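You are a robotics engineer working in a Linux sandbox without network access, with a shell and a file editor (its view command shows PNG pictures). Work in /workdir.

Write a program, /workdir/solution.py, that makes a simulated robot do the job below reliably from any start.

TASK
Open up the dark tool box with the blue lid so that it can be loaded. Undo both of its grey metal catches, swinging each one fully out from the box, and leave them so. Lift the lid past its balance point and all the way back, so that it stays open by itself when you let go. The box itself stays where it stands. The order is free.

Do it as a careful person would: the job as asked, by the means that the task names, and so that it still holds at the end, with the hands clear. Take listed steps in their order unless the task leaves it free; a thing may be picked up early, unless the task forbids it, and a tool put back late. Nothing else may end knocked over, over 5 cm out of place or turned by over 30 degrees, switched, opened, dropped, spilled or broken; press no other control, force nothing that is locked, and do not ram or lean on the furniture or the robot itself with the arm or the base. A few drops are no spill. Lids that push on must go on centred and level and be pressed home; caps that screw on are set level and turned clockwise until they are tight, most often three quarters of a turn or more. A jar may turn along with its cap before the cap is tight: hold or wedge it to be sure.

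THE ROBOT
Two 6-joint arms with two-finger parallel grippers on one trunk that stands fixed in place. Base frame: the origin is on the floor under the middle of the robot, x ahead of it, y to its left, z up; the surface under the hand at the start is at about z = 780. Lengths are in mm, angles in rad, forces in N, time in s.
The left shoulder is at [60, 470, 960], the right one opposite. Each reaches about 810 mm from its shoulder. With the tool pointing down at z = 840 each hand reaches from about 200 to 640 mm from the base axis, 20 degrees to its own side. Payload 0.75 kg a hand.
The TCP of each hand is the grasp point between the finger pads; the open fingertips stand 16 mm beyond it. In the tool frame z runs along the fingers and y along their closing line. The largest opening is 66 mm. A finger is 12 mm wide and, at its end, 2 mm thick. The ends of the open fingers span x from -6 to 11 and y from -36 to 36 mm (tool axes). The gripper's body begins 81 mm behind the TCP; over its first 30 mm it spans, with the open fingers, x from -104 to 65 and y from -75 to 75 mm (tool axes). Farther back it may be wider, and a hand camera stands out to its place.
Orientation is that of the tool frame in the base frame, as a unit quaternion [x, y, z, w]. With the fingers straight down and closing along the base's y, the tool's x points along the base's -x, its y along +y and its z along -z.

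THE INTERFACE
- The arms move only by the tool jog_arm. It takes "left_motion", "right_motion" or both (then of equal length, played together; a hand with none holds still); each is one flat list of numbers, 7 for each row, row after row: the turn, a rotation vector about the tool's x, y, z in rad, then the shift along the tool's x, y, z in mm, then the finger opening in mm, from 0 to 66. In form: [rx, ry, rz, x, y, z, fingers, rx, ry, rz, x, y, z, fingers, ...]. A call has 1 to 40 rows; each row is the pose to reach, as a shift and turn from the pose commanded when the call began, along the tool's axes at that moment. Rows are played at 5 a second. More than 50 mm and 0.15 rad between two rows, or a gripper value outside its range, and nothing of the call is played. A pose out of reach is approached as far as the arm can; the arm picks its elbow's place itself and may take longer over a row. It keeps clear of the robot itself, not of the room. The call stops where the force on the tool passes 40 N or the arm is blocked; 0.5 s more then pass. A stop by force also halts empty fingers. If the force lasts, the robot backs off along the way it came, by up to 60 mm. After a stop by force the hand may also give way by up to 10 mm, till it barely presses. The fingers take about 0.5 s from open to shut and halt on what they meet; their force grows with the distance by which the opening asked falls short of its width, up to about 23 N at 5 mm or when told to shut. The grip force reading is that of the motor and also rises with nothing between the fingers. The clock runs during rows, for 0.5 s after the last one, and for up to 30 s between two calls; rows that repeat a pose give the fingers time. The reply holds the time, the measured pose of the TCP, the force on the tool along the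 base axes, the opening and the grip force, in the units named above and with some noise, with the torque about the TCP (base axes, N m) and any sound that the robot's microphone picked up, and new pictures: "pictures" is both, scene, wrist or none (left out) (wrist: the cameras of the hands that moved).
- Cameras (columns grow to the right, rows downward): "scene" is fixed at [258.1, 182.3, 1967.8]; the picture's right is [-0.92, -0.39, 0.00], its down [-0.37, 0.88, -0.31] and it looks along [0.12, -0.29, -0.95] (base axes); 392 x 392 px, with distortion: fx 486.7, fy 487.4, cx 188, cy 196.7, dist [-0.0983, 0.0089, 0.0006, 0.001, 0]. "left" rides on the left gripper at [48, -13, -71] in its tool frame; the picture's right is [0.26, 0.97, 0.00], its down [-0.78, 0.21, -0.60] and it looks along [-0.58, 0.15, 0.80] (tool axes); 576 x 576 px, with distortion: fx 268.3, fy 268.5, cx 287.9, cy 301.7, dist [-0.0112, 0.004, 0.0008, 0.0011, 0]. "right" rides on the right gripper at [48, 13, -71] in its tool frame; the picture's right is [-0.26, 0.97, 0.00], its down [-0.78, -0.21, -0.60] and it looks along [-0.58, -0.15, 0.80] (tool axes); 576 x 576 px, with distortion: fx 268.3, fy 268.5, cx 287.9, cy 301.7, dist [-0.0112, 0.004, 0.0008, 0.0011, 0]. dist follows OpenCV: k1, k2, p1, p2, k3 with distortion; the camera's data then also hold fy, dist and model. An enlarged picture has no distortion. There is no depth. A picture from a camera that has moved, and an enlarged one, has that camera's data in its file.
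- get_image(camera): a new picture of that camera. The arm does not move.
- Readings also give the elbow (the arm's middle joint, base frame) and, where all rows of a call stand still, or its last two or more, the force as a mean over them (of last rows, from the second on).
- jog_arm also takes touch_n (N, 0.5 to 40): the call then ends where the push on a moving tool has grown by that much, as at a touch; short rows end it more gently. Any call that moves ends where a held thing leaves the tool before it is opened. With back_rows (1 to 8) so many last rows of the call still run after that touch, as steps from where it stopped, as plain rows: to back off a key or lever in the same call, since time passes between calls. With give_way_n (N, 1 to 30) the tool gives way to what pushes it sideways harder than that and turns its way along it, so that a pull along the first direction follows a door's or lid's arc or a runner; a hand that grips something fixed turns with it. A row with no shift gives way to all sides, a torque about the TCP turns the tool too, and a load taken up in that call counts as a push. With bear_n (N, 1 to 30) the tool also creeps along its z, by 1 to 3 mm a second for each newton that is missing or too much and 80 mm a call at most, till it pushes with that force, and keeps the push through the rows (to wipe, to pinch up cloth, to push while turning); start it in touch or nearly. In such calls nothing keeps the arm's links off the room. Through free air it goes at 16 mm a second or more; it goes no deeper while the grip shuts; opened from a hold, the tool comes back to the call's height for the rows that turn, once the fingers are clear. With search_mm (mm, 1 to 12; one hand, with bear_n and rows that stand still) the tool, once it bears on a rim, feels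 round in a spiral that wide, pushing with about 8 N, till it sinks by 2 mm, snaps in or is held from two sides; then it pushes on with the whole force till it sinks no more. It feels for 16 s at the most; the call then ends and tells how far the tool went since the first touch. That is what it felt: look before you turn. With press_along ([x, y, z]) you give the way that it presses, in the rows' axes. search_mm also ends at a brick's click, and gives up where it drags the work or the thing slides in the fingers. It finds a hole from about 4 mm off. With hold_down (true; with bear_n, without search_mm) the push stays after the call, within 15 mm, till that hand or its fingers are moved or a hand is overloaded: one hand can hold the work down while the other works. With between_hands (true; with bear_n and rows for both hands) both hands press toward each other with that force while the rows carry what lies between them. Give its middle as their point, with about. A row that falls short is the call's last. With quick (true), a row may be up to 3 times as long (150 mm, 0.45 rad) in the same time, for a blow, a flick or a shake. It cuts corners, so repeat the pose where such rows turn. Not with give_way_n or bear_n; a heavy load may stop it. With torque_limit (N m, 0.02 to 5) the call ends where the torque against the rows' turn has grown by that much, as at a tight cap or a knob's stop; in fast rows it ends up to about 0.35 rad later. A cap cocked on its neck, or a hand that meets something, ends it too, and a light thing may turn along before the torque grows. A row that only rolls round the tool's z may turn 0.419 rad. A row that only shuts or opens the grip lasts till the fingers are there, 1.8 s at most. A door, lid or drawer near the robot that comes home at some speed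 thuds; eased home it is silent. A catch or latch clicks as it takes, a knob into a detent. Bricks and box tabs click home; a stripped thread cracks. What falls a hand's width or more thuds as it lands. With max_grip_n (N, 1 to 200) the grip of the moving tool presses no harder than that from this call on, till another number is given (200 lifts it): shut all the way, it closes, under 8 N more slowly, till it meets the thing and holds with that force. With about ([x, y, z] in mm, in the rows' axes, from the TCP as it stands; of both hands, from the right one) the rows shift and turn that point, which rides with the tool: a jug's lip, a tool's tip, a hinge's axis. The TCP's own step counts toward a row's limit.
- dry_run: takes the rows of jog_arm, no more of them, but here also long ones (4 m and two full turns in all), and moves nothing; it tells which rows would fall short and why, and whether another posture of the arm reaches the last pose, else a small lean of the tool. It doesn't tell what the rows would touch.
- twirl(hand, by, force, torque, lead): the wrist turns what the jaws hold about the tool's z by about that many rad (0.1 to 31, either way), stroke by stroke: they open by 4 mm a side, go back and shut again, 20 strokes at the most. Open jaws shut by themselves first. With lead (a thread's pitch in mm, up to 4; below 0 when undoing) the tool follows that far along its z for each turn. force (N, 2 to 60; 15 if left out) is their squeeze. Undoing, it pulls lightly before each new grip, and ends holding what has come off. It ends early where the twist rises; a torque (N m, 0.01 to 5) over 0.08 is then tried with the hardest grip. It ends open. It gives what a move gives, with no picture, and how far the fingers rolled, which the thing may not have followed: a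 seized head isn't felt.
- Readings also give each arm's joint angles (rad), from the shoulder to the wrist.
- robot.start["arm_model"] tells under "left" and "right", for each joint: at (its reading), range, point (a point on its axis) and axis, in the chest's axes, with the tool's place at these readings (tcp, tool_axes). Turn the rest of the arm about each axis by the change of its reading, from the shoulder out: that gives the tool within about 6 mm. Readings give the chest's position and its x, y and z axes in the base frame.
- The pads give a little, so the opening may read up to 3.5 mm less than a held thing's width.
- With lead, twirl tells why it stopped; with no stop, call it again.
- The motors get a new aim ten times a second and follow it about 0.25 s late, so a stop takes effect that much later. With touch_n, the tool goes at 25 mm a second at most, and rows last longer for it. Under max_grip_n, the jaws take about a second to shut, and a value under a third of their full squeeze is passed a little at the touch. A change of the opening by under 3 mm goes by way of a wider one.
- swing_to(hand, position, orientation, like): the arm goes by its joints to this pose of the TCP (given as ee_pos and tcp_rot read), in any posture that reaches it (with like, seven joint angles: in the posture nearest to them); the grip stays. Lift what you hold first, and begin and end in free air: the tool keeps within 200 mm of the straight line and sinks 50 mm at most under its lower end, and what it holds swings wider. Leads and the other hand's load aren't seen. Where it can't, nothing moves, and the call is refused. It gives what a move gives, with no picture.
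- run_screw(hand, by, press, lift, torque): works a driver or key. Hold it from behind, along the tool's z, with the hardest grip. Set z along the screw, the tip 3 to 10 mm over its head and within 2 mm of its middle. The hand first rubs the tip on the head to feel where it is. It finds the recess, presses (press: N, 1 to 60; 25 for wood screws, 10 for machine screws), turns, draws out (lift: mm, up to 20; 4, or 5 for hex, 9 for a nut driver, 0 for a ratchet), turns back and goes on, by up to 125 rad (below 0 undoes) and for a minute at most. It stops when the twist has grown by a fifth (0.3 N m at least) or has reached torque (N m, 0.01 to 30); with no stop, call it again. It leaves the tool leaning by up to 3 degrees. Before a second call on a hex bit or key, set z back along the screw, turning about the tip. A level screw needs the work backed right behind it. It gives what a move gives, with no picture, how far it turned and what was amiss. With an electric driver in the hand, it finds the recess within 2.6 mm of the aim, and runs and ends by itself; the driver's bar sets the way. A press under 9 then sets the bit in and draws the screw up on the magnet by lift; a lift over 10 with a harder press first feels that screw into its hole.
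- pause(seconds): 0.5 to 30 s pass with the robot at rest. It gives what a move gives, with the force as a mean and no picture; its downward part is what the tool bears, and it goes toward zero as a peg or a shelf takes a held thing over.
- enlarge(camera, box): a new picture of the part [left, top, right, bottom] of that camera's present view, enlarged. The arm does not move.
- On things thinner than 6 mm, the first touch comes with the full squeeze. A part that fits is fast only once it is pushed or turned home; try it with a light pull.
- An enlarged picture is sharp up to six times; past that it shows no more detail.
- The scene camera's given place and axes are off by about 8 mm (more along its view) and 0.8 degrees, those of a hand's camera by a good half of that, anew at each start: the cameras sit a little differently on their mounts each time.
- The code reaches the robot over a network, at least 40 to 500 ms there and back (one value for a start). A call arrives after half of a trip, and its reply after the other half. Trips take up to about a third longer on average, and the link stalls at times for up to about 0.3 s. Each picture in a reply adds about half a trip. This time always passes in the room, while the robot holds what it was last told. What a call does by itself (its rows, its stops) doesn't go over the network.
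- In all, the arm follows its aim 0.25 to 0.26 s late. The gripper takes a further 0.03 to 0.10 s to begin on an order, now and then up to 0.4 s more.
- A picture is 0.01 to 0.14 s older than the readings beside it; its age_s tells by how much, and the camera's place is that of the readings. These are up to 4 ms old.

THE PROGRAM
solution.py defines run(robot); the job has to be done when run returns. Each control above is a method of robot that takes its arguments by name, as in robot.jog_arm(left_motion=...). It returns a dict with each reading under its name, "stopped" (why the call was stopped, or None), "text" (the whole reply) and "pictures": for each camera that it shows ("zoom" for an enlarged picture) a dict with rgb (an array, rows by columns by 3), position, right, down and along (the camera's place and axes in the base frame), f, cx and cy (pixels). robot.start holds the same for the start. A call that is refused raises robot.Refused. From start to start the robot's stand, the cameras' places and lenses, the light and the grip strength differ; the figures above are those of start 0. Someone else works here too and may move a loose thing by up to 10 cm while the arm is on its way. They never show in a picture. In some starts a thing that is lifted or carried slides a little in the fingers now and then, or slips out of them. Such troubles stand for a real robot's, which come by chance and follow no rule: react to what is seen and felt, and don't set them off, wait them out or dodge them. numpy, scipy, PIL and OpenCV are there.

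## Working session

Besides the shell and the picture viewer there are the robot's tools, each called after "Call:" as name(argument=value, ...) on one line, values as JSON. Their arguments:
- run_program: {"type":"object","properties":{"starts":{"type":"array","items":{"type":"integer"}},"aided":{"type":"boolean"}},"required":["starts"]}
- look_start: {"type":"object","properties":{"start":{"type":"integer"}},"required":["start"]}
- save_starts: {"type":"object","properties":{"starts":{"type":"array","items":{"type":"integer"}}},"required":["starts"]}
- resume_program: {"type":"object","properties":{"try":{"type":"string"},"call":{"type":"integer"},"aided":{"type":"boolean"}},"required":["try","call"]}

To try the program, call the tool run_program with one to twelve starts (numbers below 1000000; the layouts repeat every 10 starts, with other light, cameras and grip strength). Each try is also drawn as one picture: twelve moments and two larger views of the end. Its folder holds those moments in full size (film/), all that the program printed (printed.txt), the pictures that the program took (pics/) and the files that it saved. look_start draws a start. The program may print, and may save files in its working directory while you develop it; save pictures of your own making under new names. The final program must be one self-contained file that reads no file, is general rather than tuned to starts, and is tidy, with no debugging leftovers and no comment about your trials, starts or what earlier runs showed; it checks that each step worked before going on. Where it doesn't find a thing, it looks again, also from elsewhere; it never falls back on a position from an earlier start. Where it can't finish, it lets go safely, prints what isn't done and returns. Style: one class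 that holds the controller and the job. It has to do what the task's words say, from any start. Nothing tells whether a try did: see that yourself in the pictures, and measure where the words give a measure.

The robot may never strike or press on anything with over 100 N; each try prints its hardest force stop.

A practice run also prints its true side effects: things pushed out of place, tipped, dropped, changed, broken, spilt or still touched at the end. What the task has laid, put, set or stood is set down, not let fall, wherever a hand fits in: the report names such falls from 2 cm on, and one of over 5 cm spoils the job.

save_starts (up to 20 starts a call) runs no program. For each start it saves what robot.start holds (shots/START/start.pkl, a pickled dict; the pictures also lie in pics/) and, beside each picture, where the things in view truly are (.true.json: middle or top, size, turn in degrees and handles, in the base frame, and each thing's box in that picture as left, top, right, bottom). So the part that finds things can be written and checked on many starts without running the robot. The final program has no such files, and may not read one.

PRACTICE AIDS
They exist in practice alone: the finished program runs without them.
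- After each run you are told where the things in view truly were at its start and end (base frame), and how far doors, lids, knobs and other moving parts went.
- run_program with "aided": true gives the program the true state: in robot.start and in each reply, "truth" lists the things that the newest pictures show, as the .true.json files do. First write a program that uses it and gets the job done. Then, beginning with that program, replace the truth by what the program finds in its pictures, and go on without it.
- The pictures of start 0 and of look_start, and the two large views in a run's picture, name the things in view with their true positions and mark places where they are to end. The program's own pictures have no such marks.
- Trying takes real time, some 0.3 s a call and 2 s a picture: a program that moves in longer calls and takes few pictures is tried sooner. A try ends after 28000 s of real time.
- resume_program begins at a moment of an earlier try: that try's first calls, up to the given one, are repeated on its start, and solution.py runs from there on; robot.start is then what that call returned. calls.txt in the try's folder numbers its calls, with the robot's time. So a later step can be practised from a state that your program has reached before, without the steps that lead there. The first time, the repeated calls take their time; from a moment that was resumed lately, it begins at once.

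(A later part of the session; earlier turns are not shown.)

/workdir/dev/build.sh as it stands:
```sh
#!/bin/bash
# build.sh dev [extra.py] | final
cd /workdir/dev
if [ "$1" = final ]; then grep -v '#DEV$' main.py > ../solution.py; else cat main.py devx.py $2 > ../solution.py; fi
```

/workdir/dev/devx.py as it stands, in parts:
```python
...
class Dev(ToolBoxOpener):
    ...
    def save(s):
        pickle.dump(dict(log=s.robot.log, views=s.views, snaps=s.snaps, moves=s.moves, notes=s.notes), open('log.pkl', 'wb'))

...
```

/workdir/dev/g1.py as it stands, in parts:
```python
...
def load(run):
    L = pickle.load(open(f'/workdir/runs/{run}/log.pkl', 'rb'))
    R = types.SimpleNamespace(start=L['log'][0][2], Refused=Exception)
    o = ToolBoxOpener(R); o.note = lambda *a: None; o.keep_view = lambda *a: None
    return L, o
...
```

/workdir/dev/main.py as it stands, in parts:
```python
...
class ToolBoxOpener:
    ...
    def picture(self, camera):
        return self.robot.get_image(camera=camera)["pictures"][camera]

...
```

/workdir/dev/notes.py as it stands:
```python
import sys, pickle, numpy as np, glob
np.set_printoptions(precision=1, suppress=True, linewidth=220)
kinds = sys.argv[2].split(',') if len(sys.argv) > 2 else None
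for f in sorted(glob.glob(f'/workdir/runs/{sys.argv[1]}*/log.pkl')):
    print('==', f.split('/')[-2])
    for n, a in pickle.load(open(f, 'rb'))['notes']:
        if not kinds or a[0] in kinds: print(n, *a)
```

```bash
cd /workdir/dev && cat > st.py <<'EOF'
import sys, pickle, glob, re, numpy as np
np.set_printoptions(precision=1, suppress=True, linewidth=200)
for f in sorted(glob.glob(f'/workdir/runs/{sys.argv[1]}*/log.pkl'), key=lambda f: int(f.split('start')[1].split('/')[0])):
    L = pickle.load(open(f, 'rb')); N = [a for n, a in L['notes']]
    looks = [min(a[5]) for a in N if a[0] == 'look']
    F = max((np.linalg.norm(r[h + '_ft_force']), i, h) for i, (name, kw, r) in enumerate(L['log']) for h in ('left', 'right') if h + '_ft_force' in r)
    heard = [(i, re.findall('heard: .*', r['text'])) for i, (_, _, r) in enumerate(L['log']) if 'heard' in r.get('text', '')]
    stops = [(i, r['stopped']) for i, (_, _, r) in enumerate(L['log']) if r.get('stopped')]
    lip = [m for m in L['moves'] if m['load'] == 0.46]
    lay = [a[9] for a in N if a[0] == 'move' and a[1] == 'right' and a[2][0] > 140]
    print(f.split('/')[-2], 'looks', len(looks), sorted(map(int, looks))[:3], 'mount', [float(a[-1]) for a in N if a[0] == 'mount'], 'catch', [int(a[2]) for a in N if a[0] == 'catch'], 'lid', [int(a[2]) for a in N if a[0] == 'lid'],
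          'w', [a[3] for a in N if a[0] == 'grip' and a[2] == 0], lay, 'F', round(F[0]), F[1:], 'worst', round(max(np.linalg.norm(m['d'][:3]) for m in L['moves']), 1), heard, stops)
EOF
python3 st.py 013
python3 - <<'EOF'
import pickle
keys = {}
for k in range(20):
    st = pickle.load(open(f'/workdir/shots/{k}/start.pkl', 'rb'))
    keys[int(st['pictures']['scene']['position'][2])] = k
print(keys, len(keys))
open('inj.py', 'w').write(f'KEYS = {keys}\n' + '''
class Inj(Dev):
    def __init__(s, robot):
        super().__init__(robot); s.k = KEYS.get(int(robot.start['pictures']['scene']['position'][2])); s.round = 0; s.swings = 0; s.fails = 0
        print('scenario', s.k)
    def open_lid(s):
        s.round += 1; super().open_lid()
    def under_lip(s, angle, gap=0.0):
        p = ToolBoxOpener.under_lip(angle, gap)
        if s.k == 3 and s.round == 1: p[0, 3] -= 12
        if s.k == 8 and s.round == 1 and angle > 12: p[0, 3] -= (angle - 12) * 2
        return p
    def under_rim(s, angle, gap=0.0):
        p = ToolBoxOpener.under_rim(angle, gap)
        if s.k == 10 and s.round == 1: p[1, 3] -= 50
        return p
    def grip(s, hand, opening, **kw):
        w = super().grip(hand, opening, **kw)
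        return 0 if s.k == 4 and s.round == 1 and kw.get('max_grip_n') == 10 else w
    def move(s, hand, *poses, **kw):
        if s.k == 5 and s.round == 1 and hand == 'right' and s.arms[hand].grip == 0 and not s.fails:
            s.fails = 1; super().move(hand, *poses[:len(poses) // 3], **kw); return False
        if s.k == 6 and s.round == 0 and s.arms[hand].grip == 0:
            s.swings += 1
            share = {1: 0.45, 2: 0.6, 4: 0.8, 5: 0.5}.get(s.swings, 1)
            poses = poses[:max(1, int(len(poses) * share))]
        return super().move(hand, *poses, **kw)
    def undo_catch(s, hand):
        if s.k == 7 and hand == 'left' and s.round == 0: s.state[:4] += [-70, 60, 0, 0.1]
        super().undo_catch(hand)
    def match_lid(s, picture):
        if s.k == 9 and picture['rgb'].shape[0] < 500: return False
        return super().match_lid(picture)
def run(robot):
    d = Inj(robot); d.verbose = False
    try: d.run()
    finally: d.save()
''')
EOF
./build.sh dev inj.py && cd .. && python3 -c "import solution; print(solution.Inj)"
```

```text
013_start3 looks 17 [63, 70, 71] mount [0.99, 0.89, 1.0] catch [-2, 96, -3, 94, 94, 93] lid [21, 110, 110] w [39.9, 39.7, 0.0, 9.3] [5.1] F 24 (42, 'left') worst 5.6 [] []
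013_start4 looks 17 [63, 70, 72] mount [1.0, 0.67, 1.0] catch [-3, 95, -3, 94, 93, 94] lid [21, 107, 107] w [40.1, 40.1, 0.0, 9.9] [5.1] F 24 (1, 'right') worst 5.7 [] []
013_start5 looks 17 [64, 71, 73] mount [0.97, 0.89, 1.0] catch [-3, 95, -3, 94, 94, 94] lid [20, 107, 108] w [39.9, 39.9, 0.0, 9.3] [5.3] F 24 (60, 'right') worst 8.4 [] []
013_start6 looks 19 [55, 67, 74] mount [0.96, 0.99] catch [-2, 94, -5, 95, 73, 94, 93] lid [21, 108, 107] w [40.0, 40.0, 0.0, 10.2, 40.0] [5.1] F 23 (51, 'left') worst 6.5 [] []
013_start7 looks 16 [64, 69, 74] mount [0.99, 0.83, 1.0] catch [-2, 95, -3, 96, 94, 93] lid [22, 109, 109] w [39.8, 39.8, 0.0, 9.9] [5.8] F 22 (58, 'right') worst 6.8 [] []
013_start8 looks 16 [65, 66, 74] mount [0.99, 0.94] catch [-3, 95, -3, 95, 94, 93] lid [21, 108, 108] w [40.0, 40.0, 0.0, 9.2] [5.2] F 24 (50, 'left') worst 6.7 [] []
013_start9 looks 17 [57, 66, 73] mount [0.99, 1.0] catch [-3, 95, -3, 95, 94, 93] lid [21, 108, 109] w [39.8, 39.8, 0.0, 9.2] [5.4] F 25 (54, 'left') worst 9.1 [] []
013_start10 looks 17 [65, 73, 73] mount [1.0, 0.67, 1.0] catch [-2, 95, -3, 94, 94, 94] lid [22, 108, 108] w [39.9, 39.9, 0.0, 9.9] [5.3] F 24 (52, 'left') worst 7.2 [] []
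{1967: 0, 1966: 1, 2046: 2, 1975: 12, 1922: 4, 2030: 5, 1943: 6, 1991: 14, 1992: 8, 2047: 9, 2246: 10, 1955: 11, 2234: 13, 2037: 15, 1976: 16, 1944: 17, 1977: 18, 1979: 19} 18
<class 'solution.Inj'>
```

```bash
cd /workdir/dev && sed -i 's/1975: 12/1975: 3/; s/1991: 14/1991: 7/' inj.py && ./build.sh dev inj.py && python3 notes.py 013_start6 | cut -c1-150 | awk '$1>=66 && $1<=88'; python3 notes.py 013_start3 lid,look | tail -6; N=$(python3 notes.py 013_start6 catch | awk '$4==73{print $1}'); python3 show.py 013_start6 2 750 $((N-1)) $N
```

```text
66 move left [-60. 380. 260.] err [ 0.2 -0.6  1.4] [ 0.3  0.2 -0.4] F [-13.6, 1.1, -5.7] w 65.9  
67 TRUTH [90.0, 90.0, 105.0] [638.0, -100.0, 904.0] -0.01 est [642.5 -95.8 904.7] -0.007
67 lid left 108.0 16843 21801
68 move right [-235. -180.  260.] err [-1.8 -0.3  0.7] [0.1 0.1 0.3] F [-3.6, -6.6, -5.2] w 65.9  
69 TRUTH [90.0, 90.0, 105.0] [638.0, -100.0, 904.0] -0.01 est [642.5 -95.8 904.7] -0.007
69 look right [-5.4  6.7  1.1] [ 0.1 -0.3 -0.8] 115 [97 87] 2.2
70 move right [-235. -180.  260.] err [1.5 1.4 2.3] [ 0.2 -0.5 -0.2] F [-4.2, -2.7, 1.6] w 65.9  
71 TRUTH [90.0, 90.0, 105.0] [638.0, -100.0, 904.0] -0.01 est [645.3 -96.3 904.8] -0.023
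71 look right [-1.4  0.6 -0.3] [-0.1 -0.   0. ] 113 [96 89] 0.3
72 TRUTH [90.0, 90.0, 105.0] [638.0, -100.0, 904.0] -0.01 est [646.6 -96.8 904.9] -0.024
72 lid left 107.0 16675 21793
73 move left [-235.  180.  260.] err [-0.9  0.3  0.3] [ 0.1 -0.1 -0.2] F [-4.1, 14.3, -6.5] w 65.9  
74 move right [-220. -112.  190.] err [-1.4  0.2 -2.2] [-0.1  0.1 -0.1] F [-6.2, -10.0, -0.7] w 65.9  
75 TRUTH [90.0, 90.0, 105.0] [638.0, -100.0, 904.0] -0.01 est [646.6 -96.8 904.9] -0.024
75 look right [ 0.  -0.7  0.1] [-0.   0.  -0.2] 99 [85 80] 0.7
76 TRUTH [90.0, 90.0, 105.0] [638.0, -100.0, 904.0] -0.01 est [646.4 -96.5 904.9] -0.025
76 catch right 73 0.93
77 move right [-174.4 -112.   122.5] err [0.  0.7 0.5] [-0.1 -0.  -0.1] F [-0.9, -4.2, 6.8] w 65.9  
78 TRUTH [90.0, 90.0, 105.0] [638.0, -100.0, 904.0] -0.01 est [646.4 -96.5 904.9] -0.025
78 look right [ 0.3 -0.3  0.6] [ 0.  -0.1 -0.1] 71 [55 76] 0.3
79 move right [-160.4 -112.   116.9] err [-0.9 -2.2 -1.4] [0.  0.3 0.1] F [-7.1, -9.2, 5.1] w 65.9  
80 move right [-160.4 -112.   116.9] err [-0.7 -0.6  0.1] [-0.2  0.2 -0.3] F [-3.6, -10.3, 6.6] w 65.9  
81 grip right 0 40.0 10.3
82 move right [-161. -112.  101.] err [3.  0.5 5.7] [ 0.3 -1.  -0.1] F [0.7, 1.0, 11.9] w 40.0  
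83 grip right 66.0 65.9 0.1
84 move right [-183.3 -111.4  108.6] err [ 1.2  1.2 -1.7] [-0.1 -0.1 -0.1] F [5.8, 9.6, -12.0] w 65.9  
85 move right [-220. -112.  190.] err [-0.1 -1.5  1.2] [-0.1 -0.3 -0.2] F [0.2, 1.2, -10.1] w 65.9  
86 TRUTH [90.0, 90.0, 105.0] [638.0, -100.0, 904.0] -0.01 est [646.3 -96.5 905. ] -0.025
86 look right [-0.5  1.1  0.1] [ 0. -0.  0.] 99 [85 84] 0.1
87 TRUTH [90.0, 90.0, 105.0] [638.0, -100.0, 904.0] -0.01 est [646.7 -97.1 905. ] -0.026
87 catch right 94 0.93
88 move right [-235. -180.  260.] err [-1.1  1.   2.2] [ 0.2 -0.2  0.1] F [1.5, 2.6, -9.7] w 65.9  
73 lid left 110.0 16342 21055
75 look right [-4.5  7.   0.1] [-0.1 -0.1 -0.7] 126 [97 87] 1.9
77 look right [-0.8  0.7 -0.1] [-0.1 -0.1 -0.1] 112 [97 92] 0.2
78 lid left 110.0 16225 21047
81 look right [ 0.2 -0.8 -0.2] [-0.   0.1 -0.1] 99 [87 80] 0.4
85 look left [-1.7 -1.1  1.4] [-0.2 -0.2  0.1] 97 [94 78] 0.6
```

View /workdir/m.png

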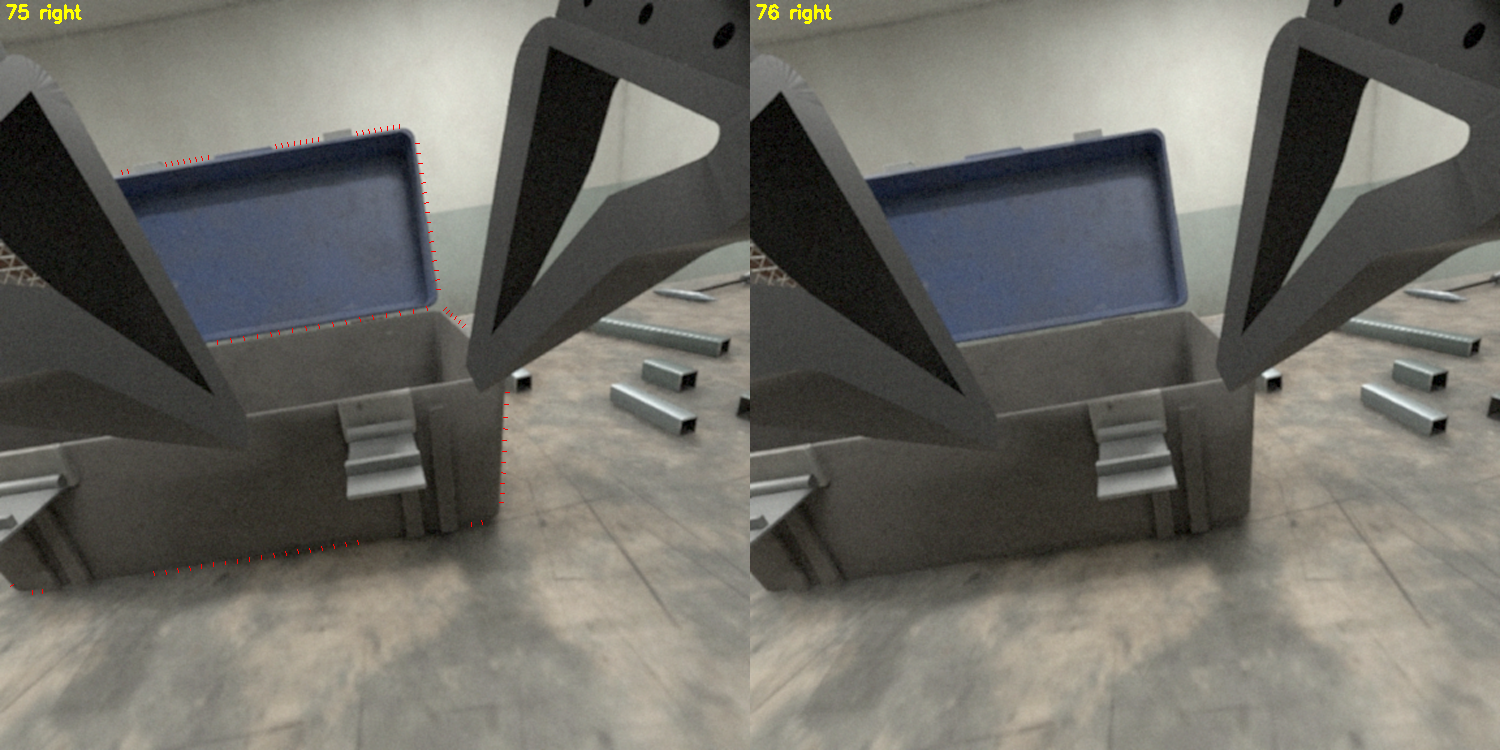

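Call:
run_program(starts=[3,4,5,6,7,8,9,10], aided=true)

```text
start 3: the program ran to its end; ended at 202 s after 117 calls; force stops 0; side effects: none; picture: runs/014_start3/film.png
truly, at the start (base frame, mm): left tool box catch middle [416.0, 12.0, 901.0], turned to 0.0 degrees (shut 0.0, open 90.0); right tool box catch middle [416.0, -212.0, 901.0], turned to 0.0 degrees (shut 0.0, open 90.0); tool box lid middle [528.0, -100.0, 947.0], turned to -0.0 degrees (shut 0.0, open 105.0); socket switch middle [274.0, 695.0, 834.0], turned to 10.0 degrees (shut -10.0, open 10.0); fine grinding disc middle [498.0, 470.0, 789.0], turned 120.0 degrees; tube offcut middle [510.0, -570.0, 792.0], turned 110.0 degrees; grinder plug middle [275.0, 780.0, 842.0], turned 90.0 degrees; spigot tube middle [540.0, -485.0, 790.0], turned -173.0 degrees; small bolt middle [481.0, 299.0, 784.0], turned 170.0 degrees
truly, at the end (base frame, mm): left tool box catch middle [399.0, 9.0, 879.0], turned to 90.0 degrees (shut 0.0, open 90.0); right tool box catch middle [400.0, -215.0, 879.0], turned to 90.0 degrees (shut 0.0, open 90.0); tool box lid middle [703.0, -102.0, 998.0], turned to 105.0 degrees (shut 0.0, open 105.0); tool box middle [529.0, -102.0, 841.0], turned -90.0 degrees; small bolt middle [481.0, 299.0, 784.0], turned 170.0 degrees; spigot tube middle [540.0, -485.0, 790.0], turned -173.0 degrees; small bolt middle [514.0, 327.0, 784.0], turned 110.0 degrees; tube offcut middle [510.0, -570.0, 792.0], turned 110.0 degrees
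truly, parts that move: left tool box catch turns from 0 (shut) to 90 (open) degrees: 0 at the start, 0 to 90 on the way, 90 at the end; right tool box catch turns from 0 (shut) to 90 (open) degrees: 0 at the start, 0 to 90 on the way, 90 at the end; tool box lid turns from 0 (shut) to 105 (open) degrees: -0 at the start, -0 to 105 on the way, 105 at the end; socket switch turns from -10 (shut) to 10 (open) degrees: 10 at the start, 10 to 10 on the way, 10 at the end; spindle lock button slides from 0 (shut) to 4 (open) mm: -0 at the start, -0 to -0 on the way, -0 at the end
scenario 3
The lid is not open yet: the lid did not come up with the fingertips
Both catches are out and the lid stands open.

start 4: the program ran to its end; ended at 246 s after 134 calls; force stops 0; side effects: none; picture: runs/014_start4/film.png
truly, at the start (base frame, mm): left tool box catch middle [466.0, 12.0, 901.0], turned to 0.0 degrees (shut 0.0, open 90.0); right tool box catch middle [466.0, -212.0, 901.0], turned to 0.0 degrees (shut 0.0, open 90.0); tool box lid middle [578.0, -100.0, 947.0], turned to -0.0 degrees (shut 0.0, open 105.0); socket switch middle [324.0, 695.0, 834.0], turned to 10.0 degrees (shut -10.0, open 10.0); grinder plug middle [325.0, 780.0, 842.0], turned 90.0 degrees; fine grinding disc middle [548.0, 470.0, 789.0], turned 120.0 degrees
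truly, at the end (base frame, mm): left tool box catch middle [453.0, 9.0, 879.0], turned to 90.0 degrees (shut 0.0, open 90.0); right tool box catch middle [455.0, -215.0, 881.0], turned to 85.2 degrees (shut 0.0, open 90.0); tool box lid middle [758.0, -102.0, 998.0], turned to 105.0 degrees (shut 0.0, open 105.0); tool box middle [584.0, -103.0, 841.0], turned -90.0 degrees; small bolt middle [531.0, 299.0, 784.0], turned 170.0 degrees; spigot tube middle [590.0, -485.0, 790.0], turned -173.0 degrees; small bolt middle [564.0, 327.0, 784.0], turned 110.0 degrees; tube offcut middle [560.0, -570.0, 792.0], turned 110.0 degrees
truly, parts that move: left tool box catch turns from 0 (shut) to 90 (open) degrees: 0 at the start, 0 to 90 on the way, 90 at the end; right tool box catch turns from 0 (shut) to 90 (open) degrees: 0 at the start, 0 to 85.2 on the way, 85.2 at the end; tool box lid turns from 0 (shut) to 105 (open) degrees: -0 at the start, -0 to 105 on the way, 105 at the end; socket switch turns from -10 (shut) to 10 (open) degrees: 10 at the start, 10 to 10 on the way, 10 at the end; spindle lock button slides from 0 (shut) to 4 (open) mm: -0 at the start, -0 to -0 on the way, -0 at the end
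scenario 4
The lid is not open yet: the lid's wall is not between the fingers
Both catches are out and the lid stands open.

start 5: the program ran to its end; ended at 233 s after 126 calls; force stops 0; side effects: none; picture: runs/014_start5/film.png
truly, at the start (base frame, mm): left tool box catch middle [466.0, 62.0, 901.0], turned to 0.0 degrees (shut 0.0, open 90.0); right tool box catch middle [466.0, -162.0, 901.0], turned to 0.0 degrees (shut 0.0, open 90.0); tool box lid middle [578.0, -50.0, 947.0], turned to -0.0 degrees (shut 0.0, open 105.0); socket switch middle [324.0, 745.0, 834.0], turned to 10.0 degrees (shut -10.0, open 10.0); vice jaw middle [248.0, -760.0, 850.0], slid to -0.0 (shut 0.0, open 80.0); fine grinding disc middle [548.0, 520.0, 789.0], turned 120.0 degrees
truly, at the end (base frame, mm): left tool box catch middle [452.0, 56.0, 879.0], turned to 90.0 degrees (shut 0.0, open 90.0); right tool box catch middle [453.0, -168.0, 879.0], turned to 90.0 degrees (shut 0.0, open 90.0); tool box lid middle [756.0, -54.0, 998.0], turned to 105.0 degrees (shut 0.0, open 105.0); tool box middle [582.0, -55.0, 841.0], turned -90.0 degrees; small bolt middle [531.0, 349.0, 784.0], turned 170.0 degrees; spigot tube middle [590.0, -435.0, 790.0], turned -173.0 degrees; small bolt middle [564.0, 377.0, 784.0], turned 110.0 degrees; tube offcut middle [560.0, -520.0, 792.0], turned 110.0 degrees
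truly, parts that move: left tool box catch turns from 0 (shut) to 90 (open) degrees: 0 at the start, 0 to 90 on the way, 90 at the end; right tool box catch turns from 0 (shut) to 90 (open) degrees: 0 at the start, 0 to 90 on the way, 90 at the end; tool box lid turns from 0 (shut) to 105 (open) degrees: -0 at the start, -0 to 105 on the way, 105 at the end; socket switch turns from -10 (shut) to 10 (open) degrees: 10 at the start, 10 to 10 on the way, 10 at the end; vice jaw slides from 0 (shut) to 80 (open) mm: -0 at the start, -0 to -0 on the way, -0 at the end; spindle lock button slides from 0 (shut) to 4 (open) mm: -0 at the start, -0 to -0 on the way, -0 at the end
scenario 5
The lid is not open yet: the right arm is held up
Both catches are out and the lid stands open.

start 6: the program ran to its end; ended at 228 s after 138 calls; force stops 0; side effects: none; picture: runs/014_start6/film.png
truly, at the start (base frame, mm): left tool box catch middle [416.0, 12.0, 901.0], turned to 0.0 degrees (shut 0.0, open 90.0); right tool box catch middle [416.0, -212.0, 901.0], turned to 0.0 degrees (shut 0.0, open 90.0); tool box lid middle [528.0, -100.0, 947.0], turned to -0.0 degrees (shut 0.0, open 105.0); socket switch middle [274.0, 695.0, 834.0], turned to 10.0 degrees (shut -10.0, open 10.0); fine grinding disc middle [498.0, 470.0, 789.0], turned 120.0 degrees; grinder plug middle [275.0, 780.0, 842.0], turned 90.0 degrees; small bolt middle [481.0, 299.0, 784.0], turned 170.0 degrees
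truly, at the end (base frame, mm): left tool box catch middle [401.0, 8.0, 879.0], turned to 89.4 degrees (shut 0.0, open 90.0); right tool box catch middle [402.0, -216.0, 879.0], turned to 90.0 degrees (shut 0.0, open 90.0); tool box lid middle [705.0, -103.0, 998.0], turned to 105.0 degrees (shut 0.0, open 105.0); tool box middle [531.0, -104.0, 841.0], turned -90.0 degrees; small bolt middle [481.0, 299.0, 784.0], turned 170.0 degrees; spigot tube middle [540.0, -485.0, 790.0], turned -173.0 degrees; small bolt middle [514.0, 327.0, 784.0], turned 110.0 degrees; tube offcut middle [510.0, -570.0, 792.0], turned 110.0 degrees
truly, parts that move: left tool box catch turns from 0 (shut) to 90 (open) degrees: 0 at the start, 0 to 89.4 on the way, 89.4 at the end; right tool box catch turns from 0 (shut) to 90 (open) degrees: 0 at the start, 0 to 90 on the way, 90 at the end; tool box lid turns from 0 (shut) to 105 (open) degrees: -0 at the start, -0 to 105 on the way, 105 at the end; socket switch turns from -10 (shut) to 10 (open) degrees: 10 at the start, 10 to 10 on the way, 10 at the end; spindle lock button slides from 0 (shut) to 4 (open) mm: -0 at the start, -0 to -0 on the way, -0 at the end
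scenario 6
Both catches are out and the lid stands open.

start 7: the program ran to its end; ended at 157 s after 89 calls; force stops 0; side effects: none; picture: runs/014_start7/film.png
truly, at the start (base frame, mm): left tool box catch middle [466.0, 12.0, 901.0], turned to 0.0 degrees (shut 0.0, open 90.0); right tool box catch middle [466.0, -212.0, 901.0], turned to 0.0 degrees (shut 0.0, open 90.0); tool box lid middle [578.0, -100.0, 947.0], turned to -0.0 degrees (shut 0.0, open 105.0); socket switch middle [324.0, 695.0, 834.0], turned to 10.0 degrees (shut -10.0, open 10.0); grinder plug middle [325.0, 780.0, 842.0], turned 90.0 degrees; fine grinding disc middle [548.0, 470.0, 789.0], turned 120.0 degrees
truly, at the end (base frame, mm): left tool box catch middle [452.0, 7.0, 879.0], turned to 90.0 degrees (shut 0.0, open 90.0); right tool box catch middle [457.0, -217.0, 879.0], turned to 90.0 degrees (shut 0.0, open 90.0); tool box lid middle [758.0, -98.0, 998.0], turned to 105.0 degrees (shut 0.0, open 105.0); tool box middle [584.0, -102.0, 841.0], turned -89.0 degrees; small bolt middle [531.0, 299.0, 784.0], turned 170.0 degrees; spigot tube middle [590.0, -485.0, 790.0], turned -173.0 degrees; small bolt middle [564.0, 327.0, 784.0], turned 110.0 degrees; tube offcut middle [560.0, -570.0, 792.0], turned 110.0 degrees
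truly, parts that move: left tool box catch turns from 0 (shut) to 90 (open) degrees: 0 at the start, 0 to 90 on the way, 90 at the end; right tool box catch turns from 0 (shut) to 90 (open) degrees: 0 at the start, 0 to 90 on the way, 90 at the end; tool box lid turns from 0 (shut) to 105 (open) degrees: -0 at the start, -0 to 105 on the way, 105 at the end; socket switch turns from -10 (shut) to 10 (open) degrees: 10 at the start, 10 to 10 on the way, 10 at the end; spindle lock button slides from 0 (shut) to 4 (open) mm: -0 at the start, -0 to -0 on the way, -0 at the end
scenario 7
Both catches are out and the lid stands open.

start 8: the program ran to its end; ended at 210 s after 106 calls; force stops 0; side effects: none; picture: runs/014_start8/film.png
truly, at the start (base frame, mm): left tool box catch middle [466.0, 62.0, 901.0], turned to 0.0 degrees (shut 0.0, open 90.0); right tool box catch middle [466.0, -162.0, 901.0], turned to 0.0 degrees (shut 0.0, open 90.0); tool box lid middle [578.0, -50.0, 947.0], turned to -0.0 degrees (shut 0.0, open 105.0); socket switch middle [324.0, 745.0, 834.0], turned to 10.0 degrees (shut -10.0, open 10.0); vice jaw middle [248.0, -760.0, 850.0], slid to -0.0 (shut 0.0, open 80.0)
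truly, at the end (base frame, mm): left tool box catch middle [452.0, 56.0, 879.0], turned to 90.0 degrees (shut 0.0, open 90.0); right tool box catch middle [453.0, -168.0, 879.0], turned to 90.0 degrees (shut 0.0, open 90.0); tool box lid middle [757.0, -54.0, 998.0], turned to 105.0 degrees (shut 0.0, open 105.0); tool box middle [582.0, -55.0, 841.0], turned -90.0 degrees; small bolt middle [531.0, 349.0, 784.0], turned 170.0 degrees; spigot tube middle [590.0, -435.0, 790.0], turned -173.0 degrees; small bolt middle [564.0, 377.0, 784.0], turned 110.0 degrees; tube offcut middle [560.0, -520.0, 792.0], turned 110.0 degrees
truly, parts that move: left tool box catch turns from 0 (shut) to 90 (open) degrees: 0 at the start, 0 to 90 on the way, 90 at the end; right tool box catch turns from 0 (shut) to 90 (open) degrees: 0 at the start, 0 to 90 on the way, 90 at the end; tool box lid turns from 0 (shut) to 105 (open) degrees: -0 at the start, -0 to 105 on the way, 105 at the end; socket switch turns from -10 (shut) to 10 (open) degrees: 10 at the start, 10 to 10 on the way, 10 at the end; vice jaw slides from 0 (shut) to 80 (open) mm: -0 at the start, -0 to -0 on the way, -0 at the end; spindle lock button slides from 0 (shut) to 4 (open) mm: -0 at the start, -0 to -0 on the way, -0 at the end
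scenario 8
The lid is not open yet: the lid did not come up with the fingertips
Both catches are out and the lid stands open.

start 9: the program ran to its end; ended at 159 s after 89 calls; force stops 0; side effects: none; picture: runs/014_start9/film.png
truly, at the start (base frame, mm): left tool box catch middle [466.0, 12.0, 901.0], turned to 0.0 degrees (shut 0.0, open 90.0); right tool box catch middle [466.0, -212.0, 901.0], turned to 0.0 degrees (shut 0.0, open 90.0); tool box lid middle [578.0, -100.0, 947.0], turned to -0.0 degrees (shut 0.0, open 105.0); socket switch middle [324.0, 695.0, 834.0], turned to 10.0 degrees (shut -10.0, open 10.0); grinder plug middle [325.0, 780.0, 842.0], turned 90.0 degrees; fine grinding disc middle [548.0, 470.0, 789.0], turned 120.0 degrees
truly, at the end (base frame, mm): left tool box catch middle [450.0, 10.0, 879.0], turned to 90.0 degrees (shut 0.0, open 90.0); right tool box catch middle [452.0, -214.0, 879.0], turned to 90.0 degrees (shut 0.0, open 90.0); tool box lid middle [755.0, -100.0, 998.0], turned to 105.0 degrees (shut 0.0, open 105.0); tool box middle [581.0, -101.0, 841.0], turned -89.0 degrees; small bolt middle [531.0, 299.0, 784.0], turned 170.0 degrees; spigot tube middle [590.0, -485.0, 790.0], turned -173.0 degrees; small bolt middle [564.0, 327.0, 784.0], turned 110.0 degrees; tube offcut middle [560.0, -570.0, 792.0], turned 110.0 degrees
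truly, parts that move: left tool box catch turns from 0 (shut) to 90 (open) degrees: 0 at the start, 0 to 90 on the way, 90 at the end; right tool box catch turns from 0 (shut) to 90 (open) degrees: 0 at the start, 0 to 90 on the way, 90 at the end; tool box lid turns from 0 (shut) to 105 (open) degrees: -0 at the start, -0 to 105 on the way, 105 at the end; socket switch turns from -10 (shut) to 10 (open) degrees: 10 at the start, 10 to 10 on the way, 10 at the end; spindle lock button slides from 0 (shut) to 4 (open) mm: -0 at the start, -0 to -0 on the way, -0 at the end
scenario 9
Both catches are out and the lid stands open.

start 10: the program ran to its end; ended at 215 s after 119 calls; force stops 0; side effects: none; picture: runs/014_start10/film.png
truly, at the start (base frame, mm): left tool box catch middle [416.0, 12.0, 901.0], turned to 0.0 degrees (shut 0.0, open 90.0); right tool box catch middle [416.0, -212.0, 901.0], turned to 0.0 degrees (shut 0.0, open 90.0); tool box lid middle [528.0, -100.0, 947.0], turned to -0.0 degrees (shut 0.0, open 105.0); socket switch middle [274.0, 695.0, 834.0], turned to 10.0 degrees (shut -10.0, open 10.0); fine grinding disc middle [498.0, 470.0, 789.0], turned 120.0 degrees; grinder plug middle [275.0, 780.0, 842.0], turned 90.0 degrees
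truly, at the end (base frame, mm): left tool box catch middle [400.0, 8.0, 879.0], turned to 90.0 degrees (shut 0.0, open 90.0); right tool box catch middle [403.0, -216.0, 879.0], turned to 90.0 degrees (shut 0.0, open 90.0); tool box lid middle [706.0, -100.0, 998.0], turned to 105.0 degrees (shut 0.0, open 105.0); tool box middle [531.0, -102.0, 841.0], turned -89.0 degrees; small bolt middle [480.0, 299.0, 784.0], turned 170.0 degrees; spigot tube middle [540.0, -485.0, 790.0], turned -173.0 degrees; small bolt middle [513.0, 327.0, 784.0], turned 110.0 degrees; tube offcut middle [510.0, -570.0, 792.0], turned 110.0 degrees
truly, parts that move: left tool box catch turns from 0 (shut) to 90 (open) degrees: 0 at the start, 0 to 90 on the way, 90 at the end; right tool box catch turns from 0 (shut) to 90 (open) degrees: 0 at the start, 0 to 90 on the way, 90 at the end; tool box lid turns from 0 (shut) to 105 (open) degrees: -0 at the start, -0 to 105 on the way, 105 at the end; socket switch turns from -10 (shut) to 10 (open) degrees: 10 at the start, 10 to 10 on the way, 10 at the end; spindle lock button slides from 0 (shut) to 4 (open) mm: -0 at the start, -0 to -0 on the way, -0 at the end
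scenario 10
The lid is not open yet: the lid's wall is not between the fingers
Both catches are out and the lid stands open.
```

```bash
cd /workdir/dev && python3 st.py 014 | cut -c1-330; python3 notes.py 014_start4 | cut -c1-150 | awk '$1>=19 && $1<=33'; python3 - <<'EOF'
import pickle, glob, numpy as np
np.set_printoptions(precision=1, suppress=True, linewidth=200)
print('swing ends: hand, z err, F, true angle after')
rows = []
for f in sorted(glob.glob('/workdir/runs/01[2-4]*/log.pkl')):
    L = pickle.load(open(f, 'rb')); N = L['notes']
    for i, (n, a) in enumerate(N):
        if a[0] == 'move' and abs(a[2][0] + 161) < .3 and abs(a[2][2] - 101) < .5:
            t = next(b for m, b in N[i:] if b[0] == 'TRUTH')[1][a[1] == 'right']
            rows.append((a[1][0], round(float(a[4][2]), 1), a[7][2], t))
print(sorted(rows, key=lambda r: r[1]))
for r in ('014_start3', '014_start4', '014_start5', '014_start8', '014_start10'):
    N = pickle.load(open(f'/workdir/runs/{r}/log.pkl', 'rb'))['notes']
    print(r, [(a[1][0], int(a[2]), N[i-1][1][1][2]) for i, (n, a) in enumerate(N) if a[0] == 'lid'])
EOF
```

```text
014_start3 looks 21 [58, 59, 66] mount [0.99, 0.89, 1.0] catch [-3, 95, -3, 94, 94, 94, 94, 93] lid [0, 0, 0, 0, 0, 22, 110, 110] w [39.9, 40.1, 0.0, 0.0, 7.6] [5.1] F 22 (96, 'left') worst 13.1 [] []
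014_start4 looks 22 [64, 71, 72] mount [1.0, 0.67, 1.0] catch [-3, 87, -3, 94, 88, 93, 87, 72, 93] lid [21, 62, 62, 0, 0, 21, 107, 108] w [39.8, 39.8, 0.0, 10.5, 0.0, 0.0, 0.0, 9.5, 39.8] [5.1] F 24 (1, 'right') worst 29.7 [(68, ['heard: thud'])] []
014_start5 looks 21 [61, 63, 72] mount [0.97, 0.89, 1.0] catch [-3, 95, -2, 96, 94, 95, 95, 94] lid [20, 79, 110, 0, 0, 21, 108, 109] w [39.9, 39.9, 0.0, 9.2, 5.7, 0.0, 0.0, 0.0, 9.7] [5.4] F 25 (103, 'right') worst 8.7 [(69, ['heard: thud'])] []
014_start6 looks 29 [41, 45, 51] mount [0.96, 0.99] catch [-3, 38, 75, 91, -3, 70, 77, 93, 72, 94, 93] lid [20, 107, 107] w [40.0, 40.0, 39.7, 39.7, 40.0, 39.7, 0.0, 9.6, 40.0] [5.1] F 22 (58, 'left') worst 7.9 [] []
014_start7 looks 19 [2, 64, 68] mount [0.99, 0.83, 1.0] catch [-3, 96, -3, 95, 94, 93] lid [23, 110, 110] w [39.8, 39.8, 0.0, 9.2] [5.1] F 27 (59, 'left') worst 7.8 [] []
014_start8 looks 20 [61, 65, 65] mount [0.99, 0.94] catch [-3, 95, -3, 95, 94, 94, 94, 94] lid [1, 0, 1, 0, 0, 22, 109, 109] w [40.0, 40.0, 0.0, 0.4, 9.6] [5.9] F 24 (85, 'right') worst 6.4 [(51, ['heard: thud'])] []
014_start9 looks 17 [67, 71, 73] mount [0.99, 1.0] catch [-2, 95, -3, 94, 93, 93] lid [21, 110, 109] w [39.8, 39.8, 0.0, 9.6] [66.0, 5.2] F 32 (10, 'right') worst 11.3 [] []
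014_start10 looks 21 [56, 64, 68] mount [1.0, 0.67, 1.0] catch [-3, 95, -4, 95, 94, 94, 94, 94] lid [22, 24, 0, 1, 1, 22, 107, 107] w [39.9, 39.9, 0.3, 0.0, 0.0, 9.9] [5.6] F 26 (89, 'left') worst 5.4 [(64, ['heard: thud'])] []
19 move right [-235. -180.  260.] err [-1.2 -0.2 -0.1] [ 0.1 -0.1 -0.1] F [-4.6, -6.8, -7.0] w 66.0  
20 move right [-220. -112.  190.] err [ 0.1  0.5 -0.4] [0.  0.2 0. ] F [-6.8, -9.9, -1.5] w 66.0  
21 TRUTH [0.0, 0.0, -0.0] [686.0, -100.0, 904.0] 0.0 est [ 682.2 -103.7  903.9] 0.01
21 look right [1.1 0.8 0.5] [-0.1 -0.1 -0.1] 154 [84 73] 1.2
22 TRUTH [0.0, 0.0, -0.0] [686.0, -100.0, 904.0] 0.0 est [ 682.1 -103.5  904.1] 0.008
22 catch right -3 0.66
23 move right [-133.4 -112.   162.8] err [ 1.  -0.9 -2.2] [ 0.3 -0.2 -0.1] F [-8.9, -9.8, 1.4] w 66.0  
24 TRUTH [0.0, 0.0, -0.0] [686.0, -100.0, 904.0] 0.0 est [ 682.1 -103.5  904.1] 0.008
24 look right [-0.5 -1.3 -0.4] [-0.1  0.1 -0.1] 95 [73 71] 1.6
25 move right [-122.  -112.   153.1] err [-1.   2.1 -0.9] [ 0.3  0.2 -0.1] F [-10.0, -7.7, 2.0] w 66.0  
26 move right [-122.  -112.   153.1] err [-0.2 -0.7 -1.9] [-0.1  0.3  0.2] F [8.1, 13.2, -3.6] w 66.0  
27 move right [-122.  -112.   153.1] err [-1.2  0.5  0.2] [-0.2  0.2  0.1] F [1.1, -2.1, -9.0] w 66.0  
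28 grip right 0 39.8 11.4
29 move right [-161. -112.  101.] err [-0.6  0.3 -0.2] [ 0.5  0.  -0.2] F [-2.5, -3.1, 6.5] w 39.8  
30 grip right 66.0 66.0 0.0
31 move right [-185.6 -111.   108.5] err [ 0.9  1.5 -1.1] [ 0.1 -0.1 -0.1] F [7.3, 9.5, -9.7] w 66.0  
32 move right [-220. -112.  190.] err [-1.3  0.2  0.1] [ 0.1 -0.1 -0.1] F [0.1, 0.2, -9.5] w 66.0  
33 TRUTH [0.0, 83.9, -0.0] [687.0, -99.0, 904.0] 0.0 est [ 682.3 -103.5  903.8] 0.007
33 look right [-0.8 -0.9 -0.3] [0.1 0.  0.1] 109 [80 83] 0.3
swing ends: hand, z err, F, true angle after
[('r', -0.2, 6.5, 83.9), ('r', -0.0, 7.6, 87.9), ('l', 0.1, 5.3, 88.9), ('l', 0.9, 6.6, 90.0), ('r', 1.2, 11.0, 90.0), ('r', 1.7, 8.4, 90.0), ('r', 1.8, 10.0, 90.0), ('l', 2.1, 7.7, 90.0), ('l', 2.3, 4.7, 89.4), ('l', 2.3, 6.9, 90.0), ('l', 2.7, 8.1, 90.0), ('l', 2.7, 7.7, 90.0), ('r', 2.9, 11.4, 90.0), ('l', 3.0, 9.1, 90.0), ('l', 3.1, 9.0, 90.0), ('l', 3.1, 6.1, 90.0), ('r', 3.1, 10.1, 90.0), ('r', 3.2, 12.0, 90.0), ('r', 3.3, 8.3, 90.0), ('r', 3.5, 10.0, 90.0), ('l', 3.7, 10.2, 90.0), ('r', 3.8, 11.0, 90.0), ('l', 3.8, 10.4, 90.0), ('r', 3.8, 11.7, 90.0), ('l', 3.8, 8.8, 90.0), ('r', 3.8, 10.6, 90.0), ('r', 3.8, 11.5, 90.0), ('l', 3.8, 8.2, 90.0), ('r', 3.9, 10.9, 90.0), ('l', 3.9, 8.1, 90.0), ('l', 3.9, 8.9, 90.0), ('r', 4.0, 9.0, 90.0), ('r', 4.3, 10.5, 90.0), ('l', 4.3, 10.7, 90.0), ('l', 5.3, 9.0, 90.0), ('r', 5.3, 13.6, 90.0), ('r', 5.5, 11.8, 90.0), ('r', 5.7, 11.9, 90.0), ('r', 5.8, 11.4, 90.0), ('l', 6.0, 10.2, 90.0), ('l', 9.5, 9.6, 90.0)]
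014_start3 [('r', 0, -0.0), ('l', 0, -0.0), ('r', 0, -0.0), ('l', 0, -0.0), ('l', 0, -0.0), ('r', 22, 22.0), ('l', 110, 105.0), ('l', 110, 105.0)]
014_start4 [('r', 21, 21.1), ('l', 62, 60.5), ('r', 62, 60.5), ('l', 0, -0.0), ('l', 0, -0.0), ('r', 21, 21.7), ('l', 107, 105.0), ('l', 108, 105.0)]
014_start5 [('r', 20, 20.6), ('l', 79, 74.6), ('r', 110, 74.6), ('l', 0, -0.0), ('l', 0, -0.0), ('r', 21, 21.6), ('l', 108, 105.0), ('l', 109, 105.0)]
014_start8 [('r', 1, -0.0), ('l', 0, -0.0), ('r', 1, -0.0), ('l', 0, -0.0), ('l', 0, -0.0), ('r', 22, 21.6), ('l', 109, 105.0), ('l', 109, 105.0)]
014_start10 [('r', 22, 22.0), ('l', 24, 24.3), ('r', 0, 24.3), ('l', 1, -0.0), ('l', 1, -0.0), ('r', 22, 22.0), ('l', 107, 105.0), ('l', 107, 105.0)]
```

```bash
cd /workdir/dev && python3 notes.py 014_start4 | cut -c1-150 | awk '($1>=54 && $1<=80) || ($1>=118 && $1<=131)'; python3 notes.py 014_start5 | cut -c1-150 | awk '($1>=56 && $1<=76)'; python3 notes.py 014_start6 catch,TRUTH | grep -B1 catch | grep -v '^--' | cut -c1-44 | paste - -
```

```text
54 move left [-119.2   19.9  115.8] err [-1.4  1.4 -0.5] [0.  0.1 0.1] F [-11.2, 18.3, 4.9] w 0.0  
55 move left [-104.6   19.9  202.6] err [-1.8  0.6 -1.6] [0.1 0.5 0.3] F [0.8, -6.3, -9.9] w 0.0  
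56 TRUTH [90.0, 84.1, 21.1] [688.0, -99.0, 904.0] 0.0 est [ 683.  -102.9  903.9] 0.01
56 lid right 21.0 6747 7502
57 move right [-147.2 -197.5  178.2] err [ 1.  -0.4  0. ] [0.3 0.4 0.3] F [-8.5, -6.5, 5.5] w 46.6  
58 move right [ -78.  -197.5  167.6] err [-0.5  0.3 -3.1] [0.  0.4 0.3] F [-11.6, -4.9, 3.8] w 46.6  
59 move right [  10.5 -197.5  293. ] err [-1.2  0.7 -1.2] [-0.1  0.4  0. ] F [-12.4, -6.6, 0.8] w 46.2  
60 grip right 0 10.5 10.9
61 TRUTH [90.0, 84.3, 60.5] [687.0, -101.0, 904.0] 0.0 est [ 683.  -102.9  903.9] 0.01
61 lid left 62.0 67610 71788
62 TRUTH [90.0, 84.3, 60.5] [687.0, -101.0, 904.0] 0.0 est [ 683.  -102.9  903.9] 0.01
62 lid right 62.0 87038 93302
63 grip right 46 46.2 0.1
64 move right [ -78.5 -197.2  164.5] err [0.4 1.3 2.3] [ 0.1 -0.6 -0.1] F [3.5, 1.2, 6.4] w 46.2  
65 grip right 46 46.2 0.0
66 move right [-146.2 -197.9  178.2] err [-0.7  0.3 -0.8] [-0.2  0.1 -0.2] F [9.9, 6.5, -8.7] w 46.2  
67 grip left 0 0.0 5.9
68 move left [-120.5   21.3  115.3] err [ 1.  -3.8 29.4] [-1.9 -1.7 -0.5] F [2.3, -2.3, 9.5] w 0.0  heard: thud
69 grip left 0 0.0 5.5
70 move left [-130.6   24.1  118.2] err [0.2 1.  1.4] [-0.4  0.   0.3] F [0.9, -3.3, 3.2] w 0.0  
71 move left [-196.1   45.9  131.6] err [-0.9  0.2 -2.8] [-0.1  0.1 -0.1] F [6.6, -16.7, -9.2] w 0.0  
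72 grip left 66.0 66.0 0.1
73 move left [-235.  180.  260.] err [ 0.3  1.6 -1.2] [0.3 0.3 0.1] F [1.1, -3.9, -6.3] w 66.0  
74 move right [-217.  -198.2  190. ] err [-0.3  1.2 -2. ] [-0.2 -0.  -0.2] F [8.1, 8.4, -8.6] w 46.2  
75 grip right 66.0 66.0 0.0
76 move right [-235. -180.  260.] err [-1.3  0.5  0.9] [-0.3 -0.1  0.2] F [-8.5, -5.9, -8.2] w 66.0  
77 move left [-60. 380. 260.] err [-1.4  0.3  3.3] [ 0.1 -0.3 -0.3] F [-8.2, 0.8, -0.6] w 66.0  
78 TRUTH [90.0, 84.5, -0.0] [687.0, -101.0, 904.0] 0.0 est [ 683.  -102.9  903.9] 0.01
78 lid left 0.0 10365 14292
79 move right [-235. -180.  260.] err [-0.5 -0.5 -1.8] [-0.5  0.1  0.2] F [-0.4, 2.1, 6.7] w 66.0  
80 TRUTH [90.0, 84.5, -0.0] [687.0, -101.0, 904.0] 0.0 est [ 683.  -102.9  903.9] 0.01
80 look right [-0.9  2.   0.6] [ 0.1 -0.1  0.1] 115 [94 87] 0.3
118 TRUTH [90.0, 85.1, 105.0] [690.0, -102.0, 904.0] -0.01 est [ 686.2 -104.4  904.1] -0.003
118 look right [-0.3  0.1 -0.5] [-0.1  0.  -0.1] 101 [84 78] 0.2
119 TRUTH [90.0, 85.1, 105.0] [690.0, -102.0, 904.0] -0.01 est [ 686.5 -104.1  904.2] -0.005
119 catch right 87 0.87
120 move right [-235. -180.  260.] err [ 1.3 -0.5 -1. ] [-0.1 -0.  -0.2] F [0.0, 1.2, -9.2] w 66.0  
121 move left [-220.  112.  190.] err [ 0.4 -1.9 -1.6] [ 0.2  0.  -0.1] F [-5.7, 16.5, -2.9] w 65.6  
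122 TRUTH [90.0, 85.1, 105.0] [690.0, -102.0, 904.0] -0.01 est [ 686.5 -104.1  904.2] -0.005
122 look left [-1.3  0.4  0.7] [-0.  -0.2  0.1] 98 [97 80] 0.4
123 TRUTH [90.0, 85.1, 105.0] [690.0, -102.0, 904.0] -0.01 est [ 687.3 -105.5  904.2] -0.002
123 catch left 72 0.93
124 move left [-174.2  112.   123.3] err [ 3.1  0.8 -0.6] [-0.1  0.4  0.3] F [-4.1, 15.2, 2.8] w 65.6  
125 TRUTH [90.0, 85.1, 105.0] [690.0, -102.0, 904.0] -0.01 est [ 687.3 -105.5  904.2] -0.002
125 look left [ 0.4  0.5 -0.1] [0.  0.1 0.2] 55 [64 71] 0.2
126 move left [-160.3  112.   117.6] err [ 1.1  1.5 -0.4] [-0.1  0.2 -0.2] F [-6.2, 14.1, 5.0] w 65.6  
127 grip left 0 39.8 11.5
128 move left [-161.  112.  101.] err [0.8 0.3 9.5] [-0.2 -0.5  0.2] F [-1.2, 1.6, 9.6] w 39.8  
129 grip left 66.0 66.0 0.0
130 move left [-184.2  112.2  117.4] err [-0.2  0.5 -1.8] [-0.1  0.3  0.1] F [6.4, -16.3, -9.0] w 66.0  
131 move left [-220.  112.  190.] err [-3.1  0.1  1.6] [ 0.3  0.3 -0.1] F [-0.6, -0.5, -8.0] w 66.0  
56 move right [ -79.5 -197.5  164. ] err [-0.1  1.7 -2.4] [0.1 0.5 0.3] F [-10.1, -8.6, 3.9] w 46.0  
57 move right [  10.5 -197.5  293. ] err [ 0.1 -0.9  0.6] [ 0.2  0.2 -0. ] F [-13.2, -7.1, -1.3] w 46.1  
58 grip right 0 9.2 16.3
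59 move right [  52.8 -195.   310.5] err [ 0.7 -0.9 -1. ] [-0.7  0.3 -0.1] F [-10.3, -6.4, 0.2] w 5.7  
60 TRUTH [90.0, 90.0, 74.6] [684.0, -52.0, 904.0] 0.01 est [684.4 -53.8 904.2] 0.012
60 lid left 79.0 67315 70132
61 TRUTH [90.0, 90.0, 74.6] [684.0, -52.0, 904.0] 0.01 est [684.4 -53.8 904.2] 0.012
61 lid right 110.0 22475 82494
62 grip right 0 5.7 9.0
63 move right [  10.7 -195.1  294.7] err [ 1.3 -1.9 -3.4] [-0.6  0.4 -0.2] F [13.3, 9.2, -4.3] w 5.3  
64 grip right 46 46.1 0.1
65 move right [ -79.5 -195.8  161.6] err [-0.4  0.8  3.7] [ 0.3 -0.3  0.2] F [4.3, 2.3, 6.8] w 46.1  
66 grip right 46 46.1 0.0
67 move right [-149.2 -194.8  176.7] err [-0.2  0.1 -1.3] [0.1 0.2 0.1] F [10.0, 9.2, -9.3] w 46.1  
68 grip left 0 0.0 0.1
69 move left [-121.2   19.2  113.4] err [-1.6 -1.4  8.5] [-0.7 -0.3 -0.2] F [-0.3, 2.0, 5.8] w 0.0  heard: thud
70 grip left 0 0.0 0.0
71 move left [-131.8   24.   116.6] err [-1.   0.  -6.1] [ 0.4 -0.  -0.2] F [8.2, -17.0, -9.8] w 0.0  
72 move left [-198.    46.1  123. ] err [-0.7  0.6 -3.3] [ 0.2  0.1 -0.1] F [7.4, -16.2, -9.2] w 0.0  
73 grip left 66.0 66.0 0.0
74 move left [-235.  180.  260.] err [-2.   0.6 -1.6] [ 0.3  0.2 -0.2] F [-0.9, -0.6, -10.1] w 66.0  
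75 move right [-219.5 -195.8  188.1] err [ 0.9  0.9 -2.1] [ 0.1 -0.1  0. ] F [6.7, 10.6, -9.5] w 46.1  
76 grip right 66.0 66.0 0.1
20 TRUTH [0.0, 0.0, -0.0] [636.0, -100.0, 90	20 catch right -3 0.72
30 TRUTH [0.0, 40.9, -0.0] [635.0, -100.0, 9	30 catch right 38 0.7
40 TRUTH [0.0, 71.5, -0.0] [634.0, -101.0, 9	40 catch right 75 0.8
50 TRUTH [0.0, 87.9, -0.0] [634.0, -101.0, 9	50 catch right 91 0.84
54 TRUTH [0.0, 87.9, -0.0] [634.0, -101.0, 9	54 catch left -3 0.78
66 TRUTH [66.9, 88.0, -0.0] [634.0, -101.0, 	66 catch left 70 0.86
76 TRUTH [72.7, 88.0, -0.0] [635.0, -101.0, 	76 catch left 77 0.84
90 TRUTH [88.9, 88.1, -0.0] [635.0, -101.0, 	90 catch left 93 0.86
123 TRUTH [89.4, 88.6, 105.0] [637.0, -103.0	123 catch right 72 0.9
133 TRUTH [89.4, 90.0, 105.0] [637.0, -103.0	133 catch right 94 0.92
137 TRUTH [89.4, 90.0, 105.0] [637.0, -103.0	137 catch left 93 0.9
```

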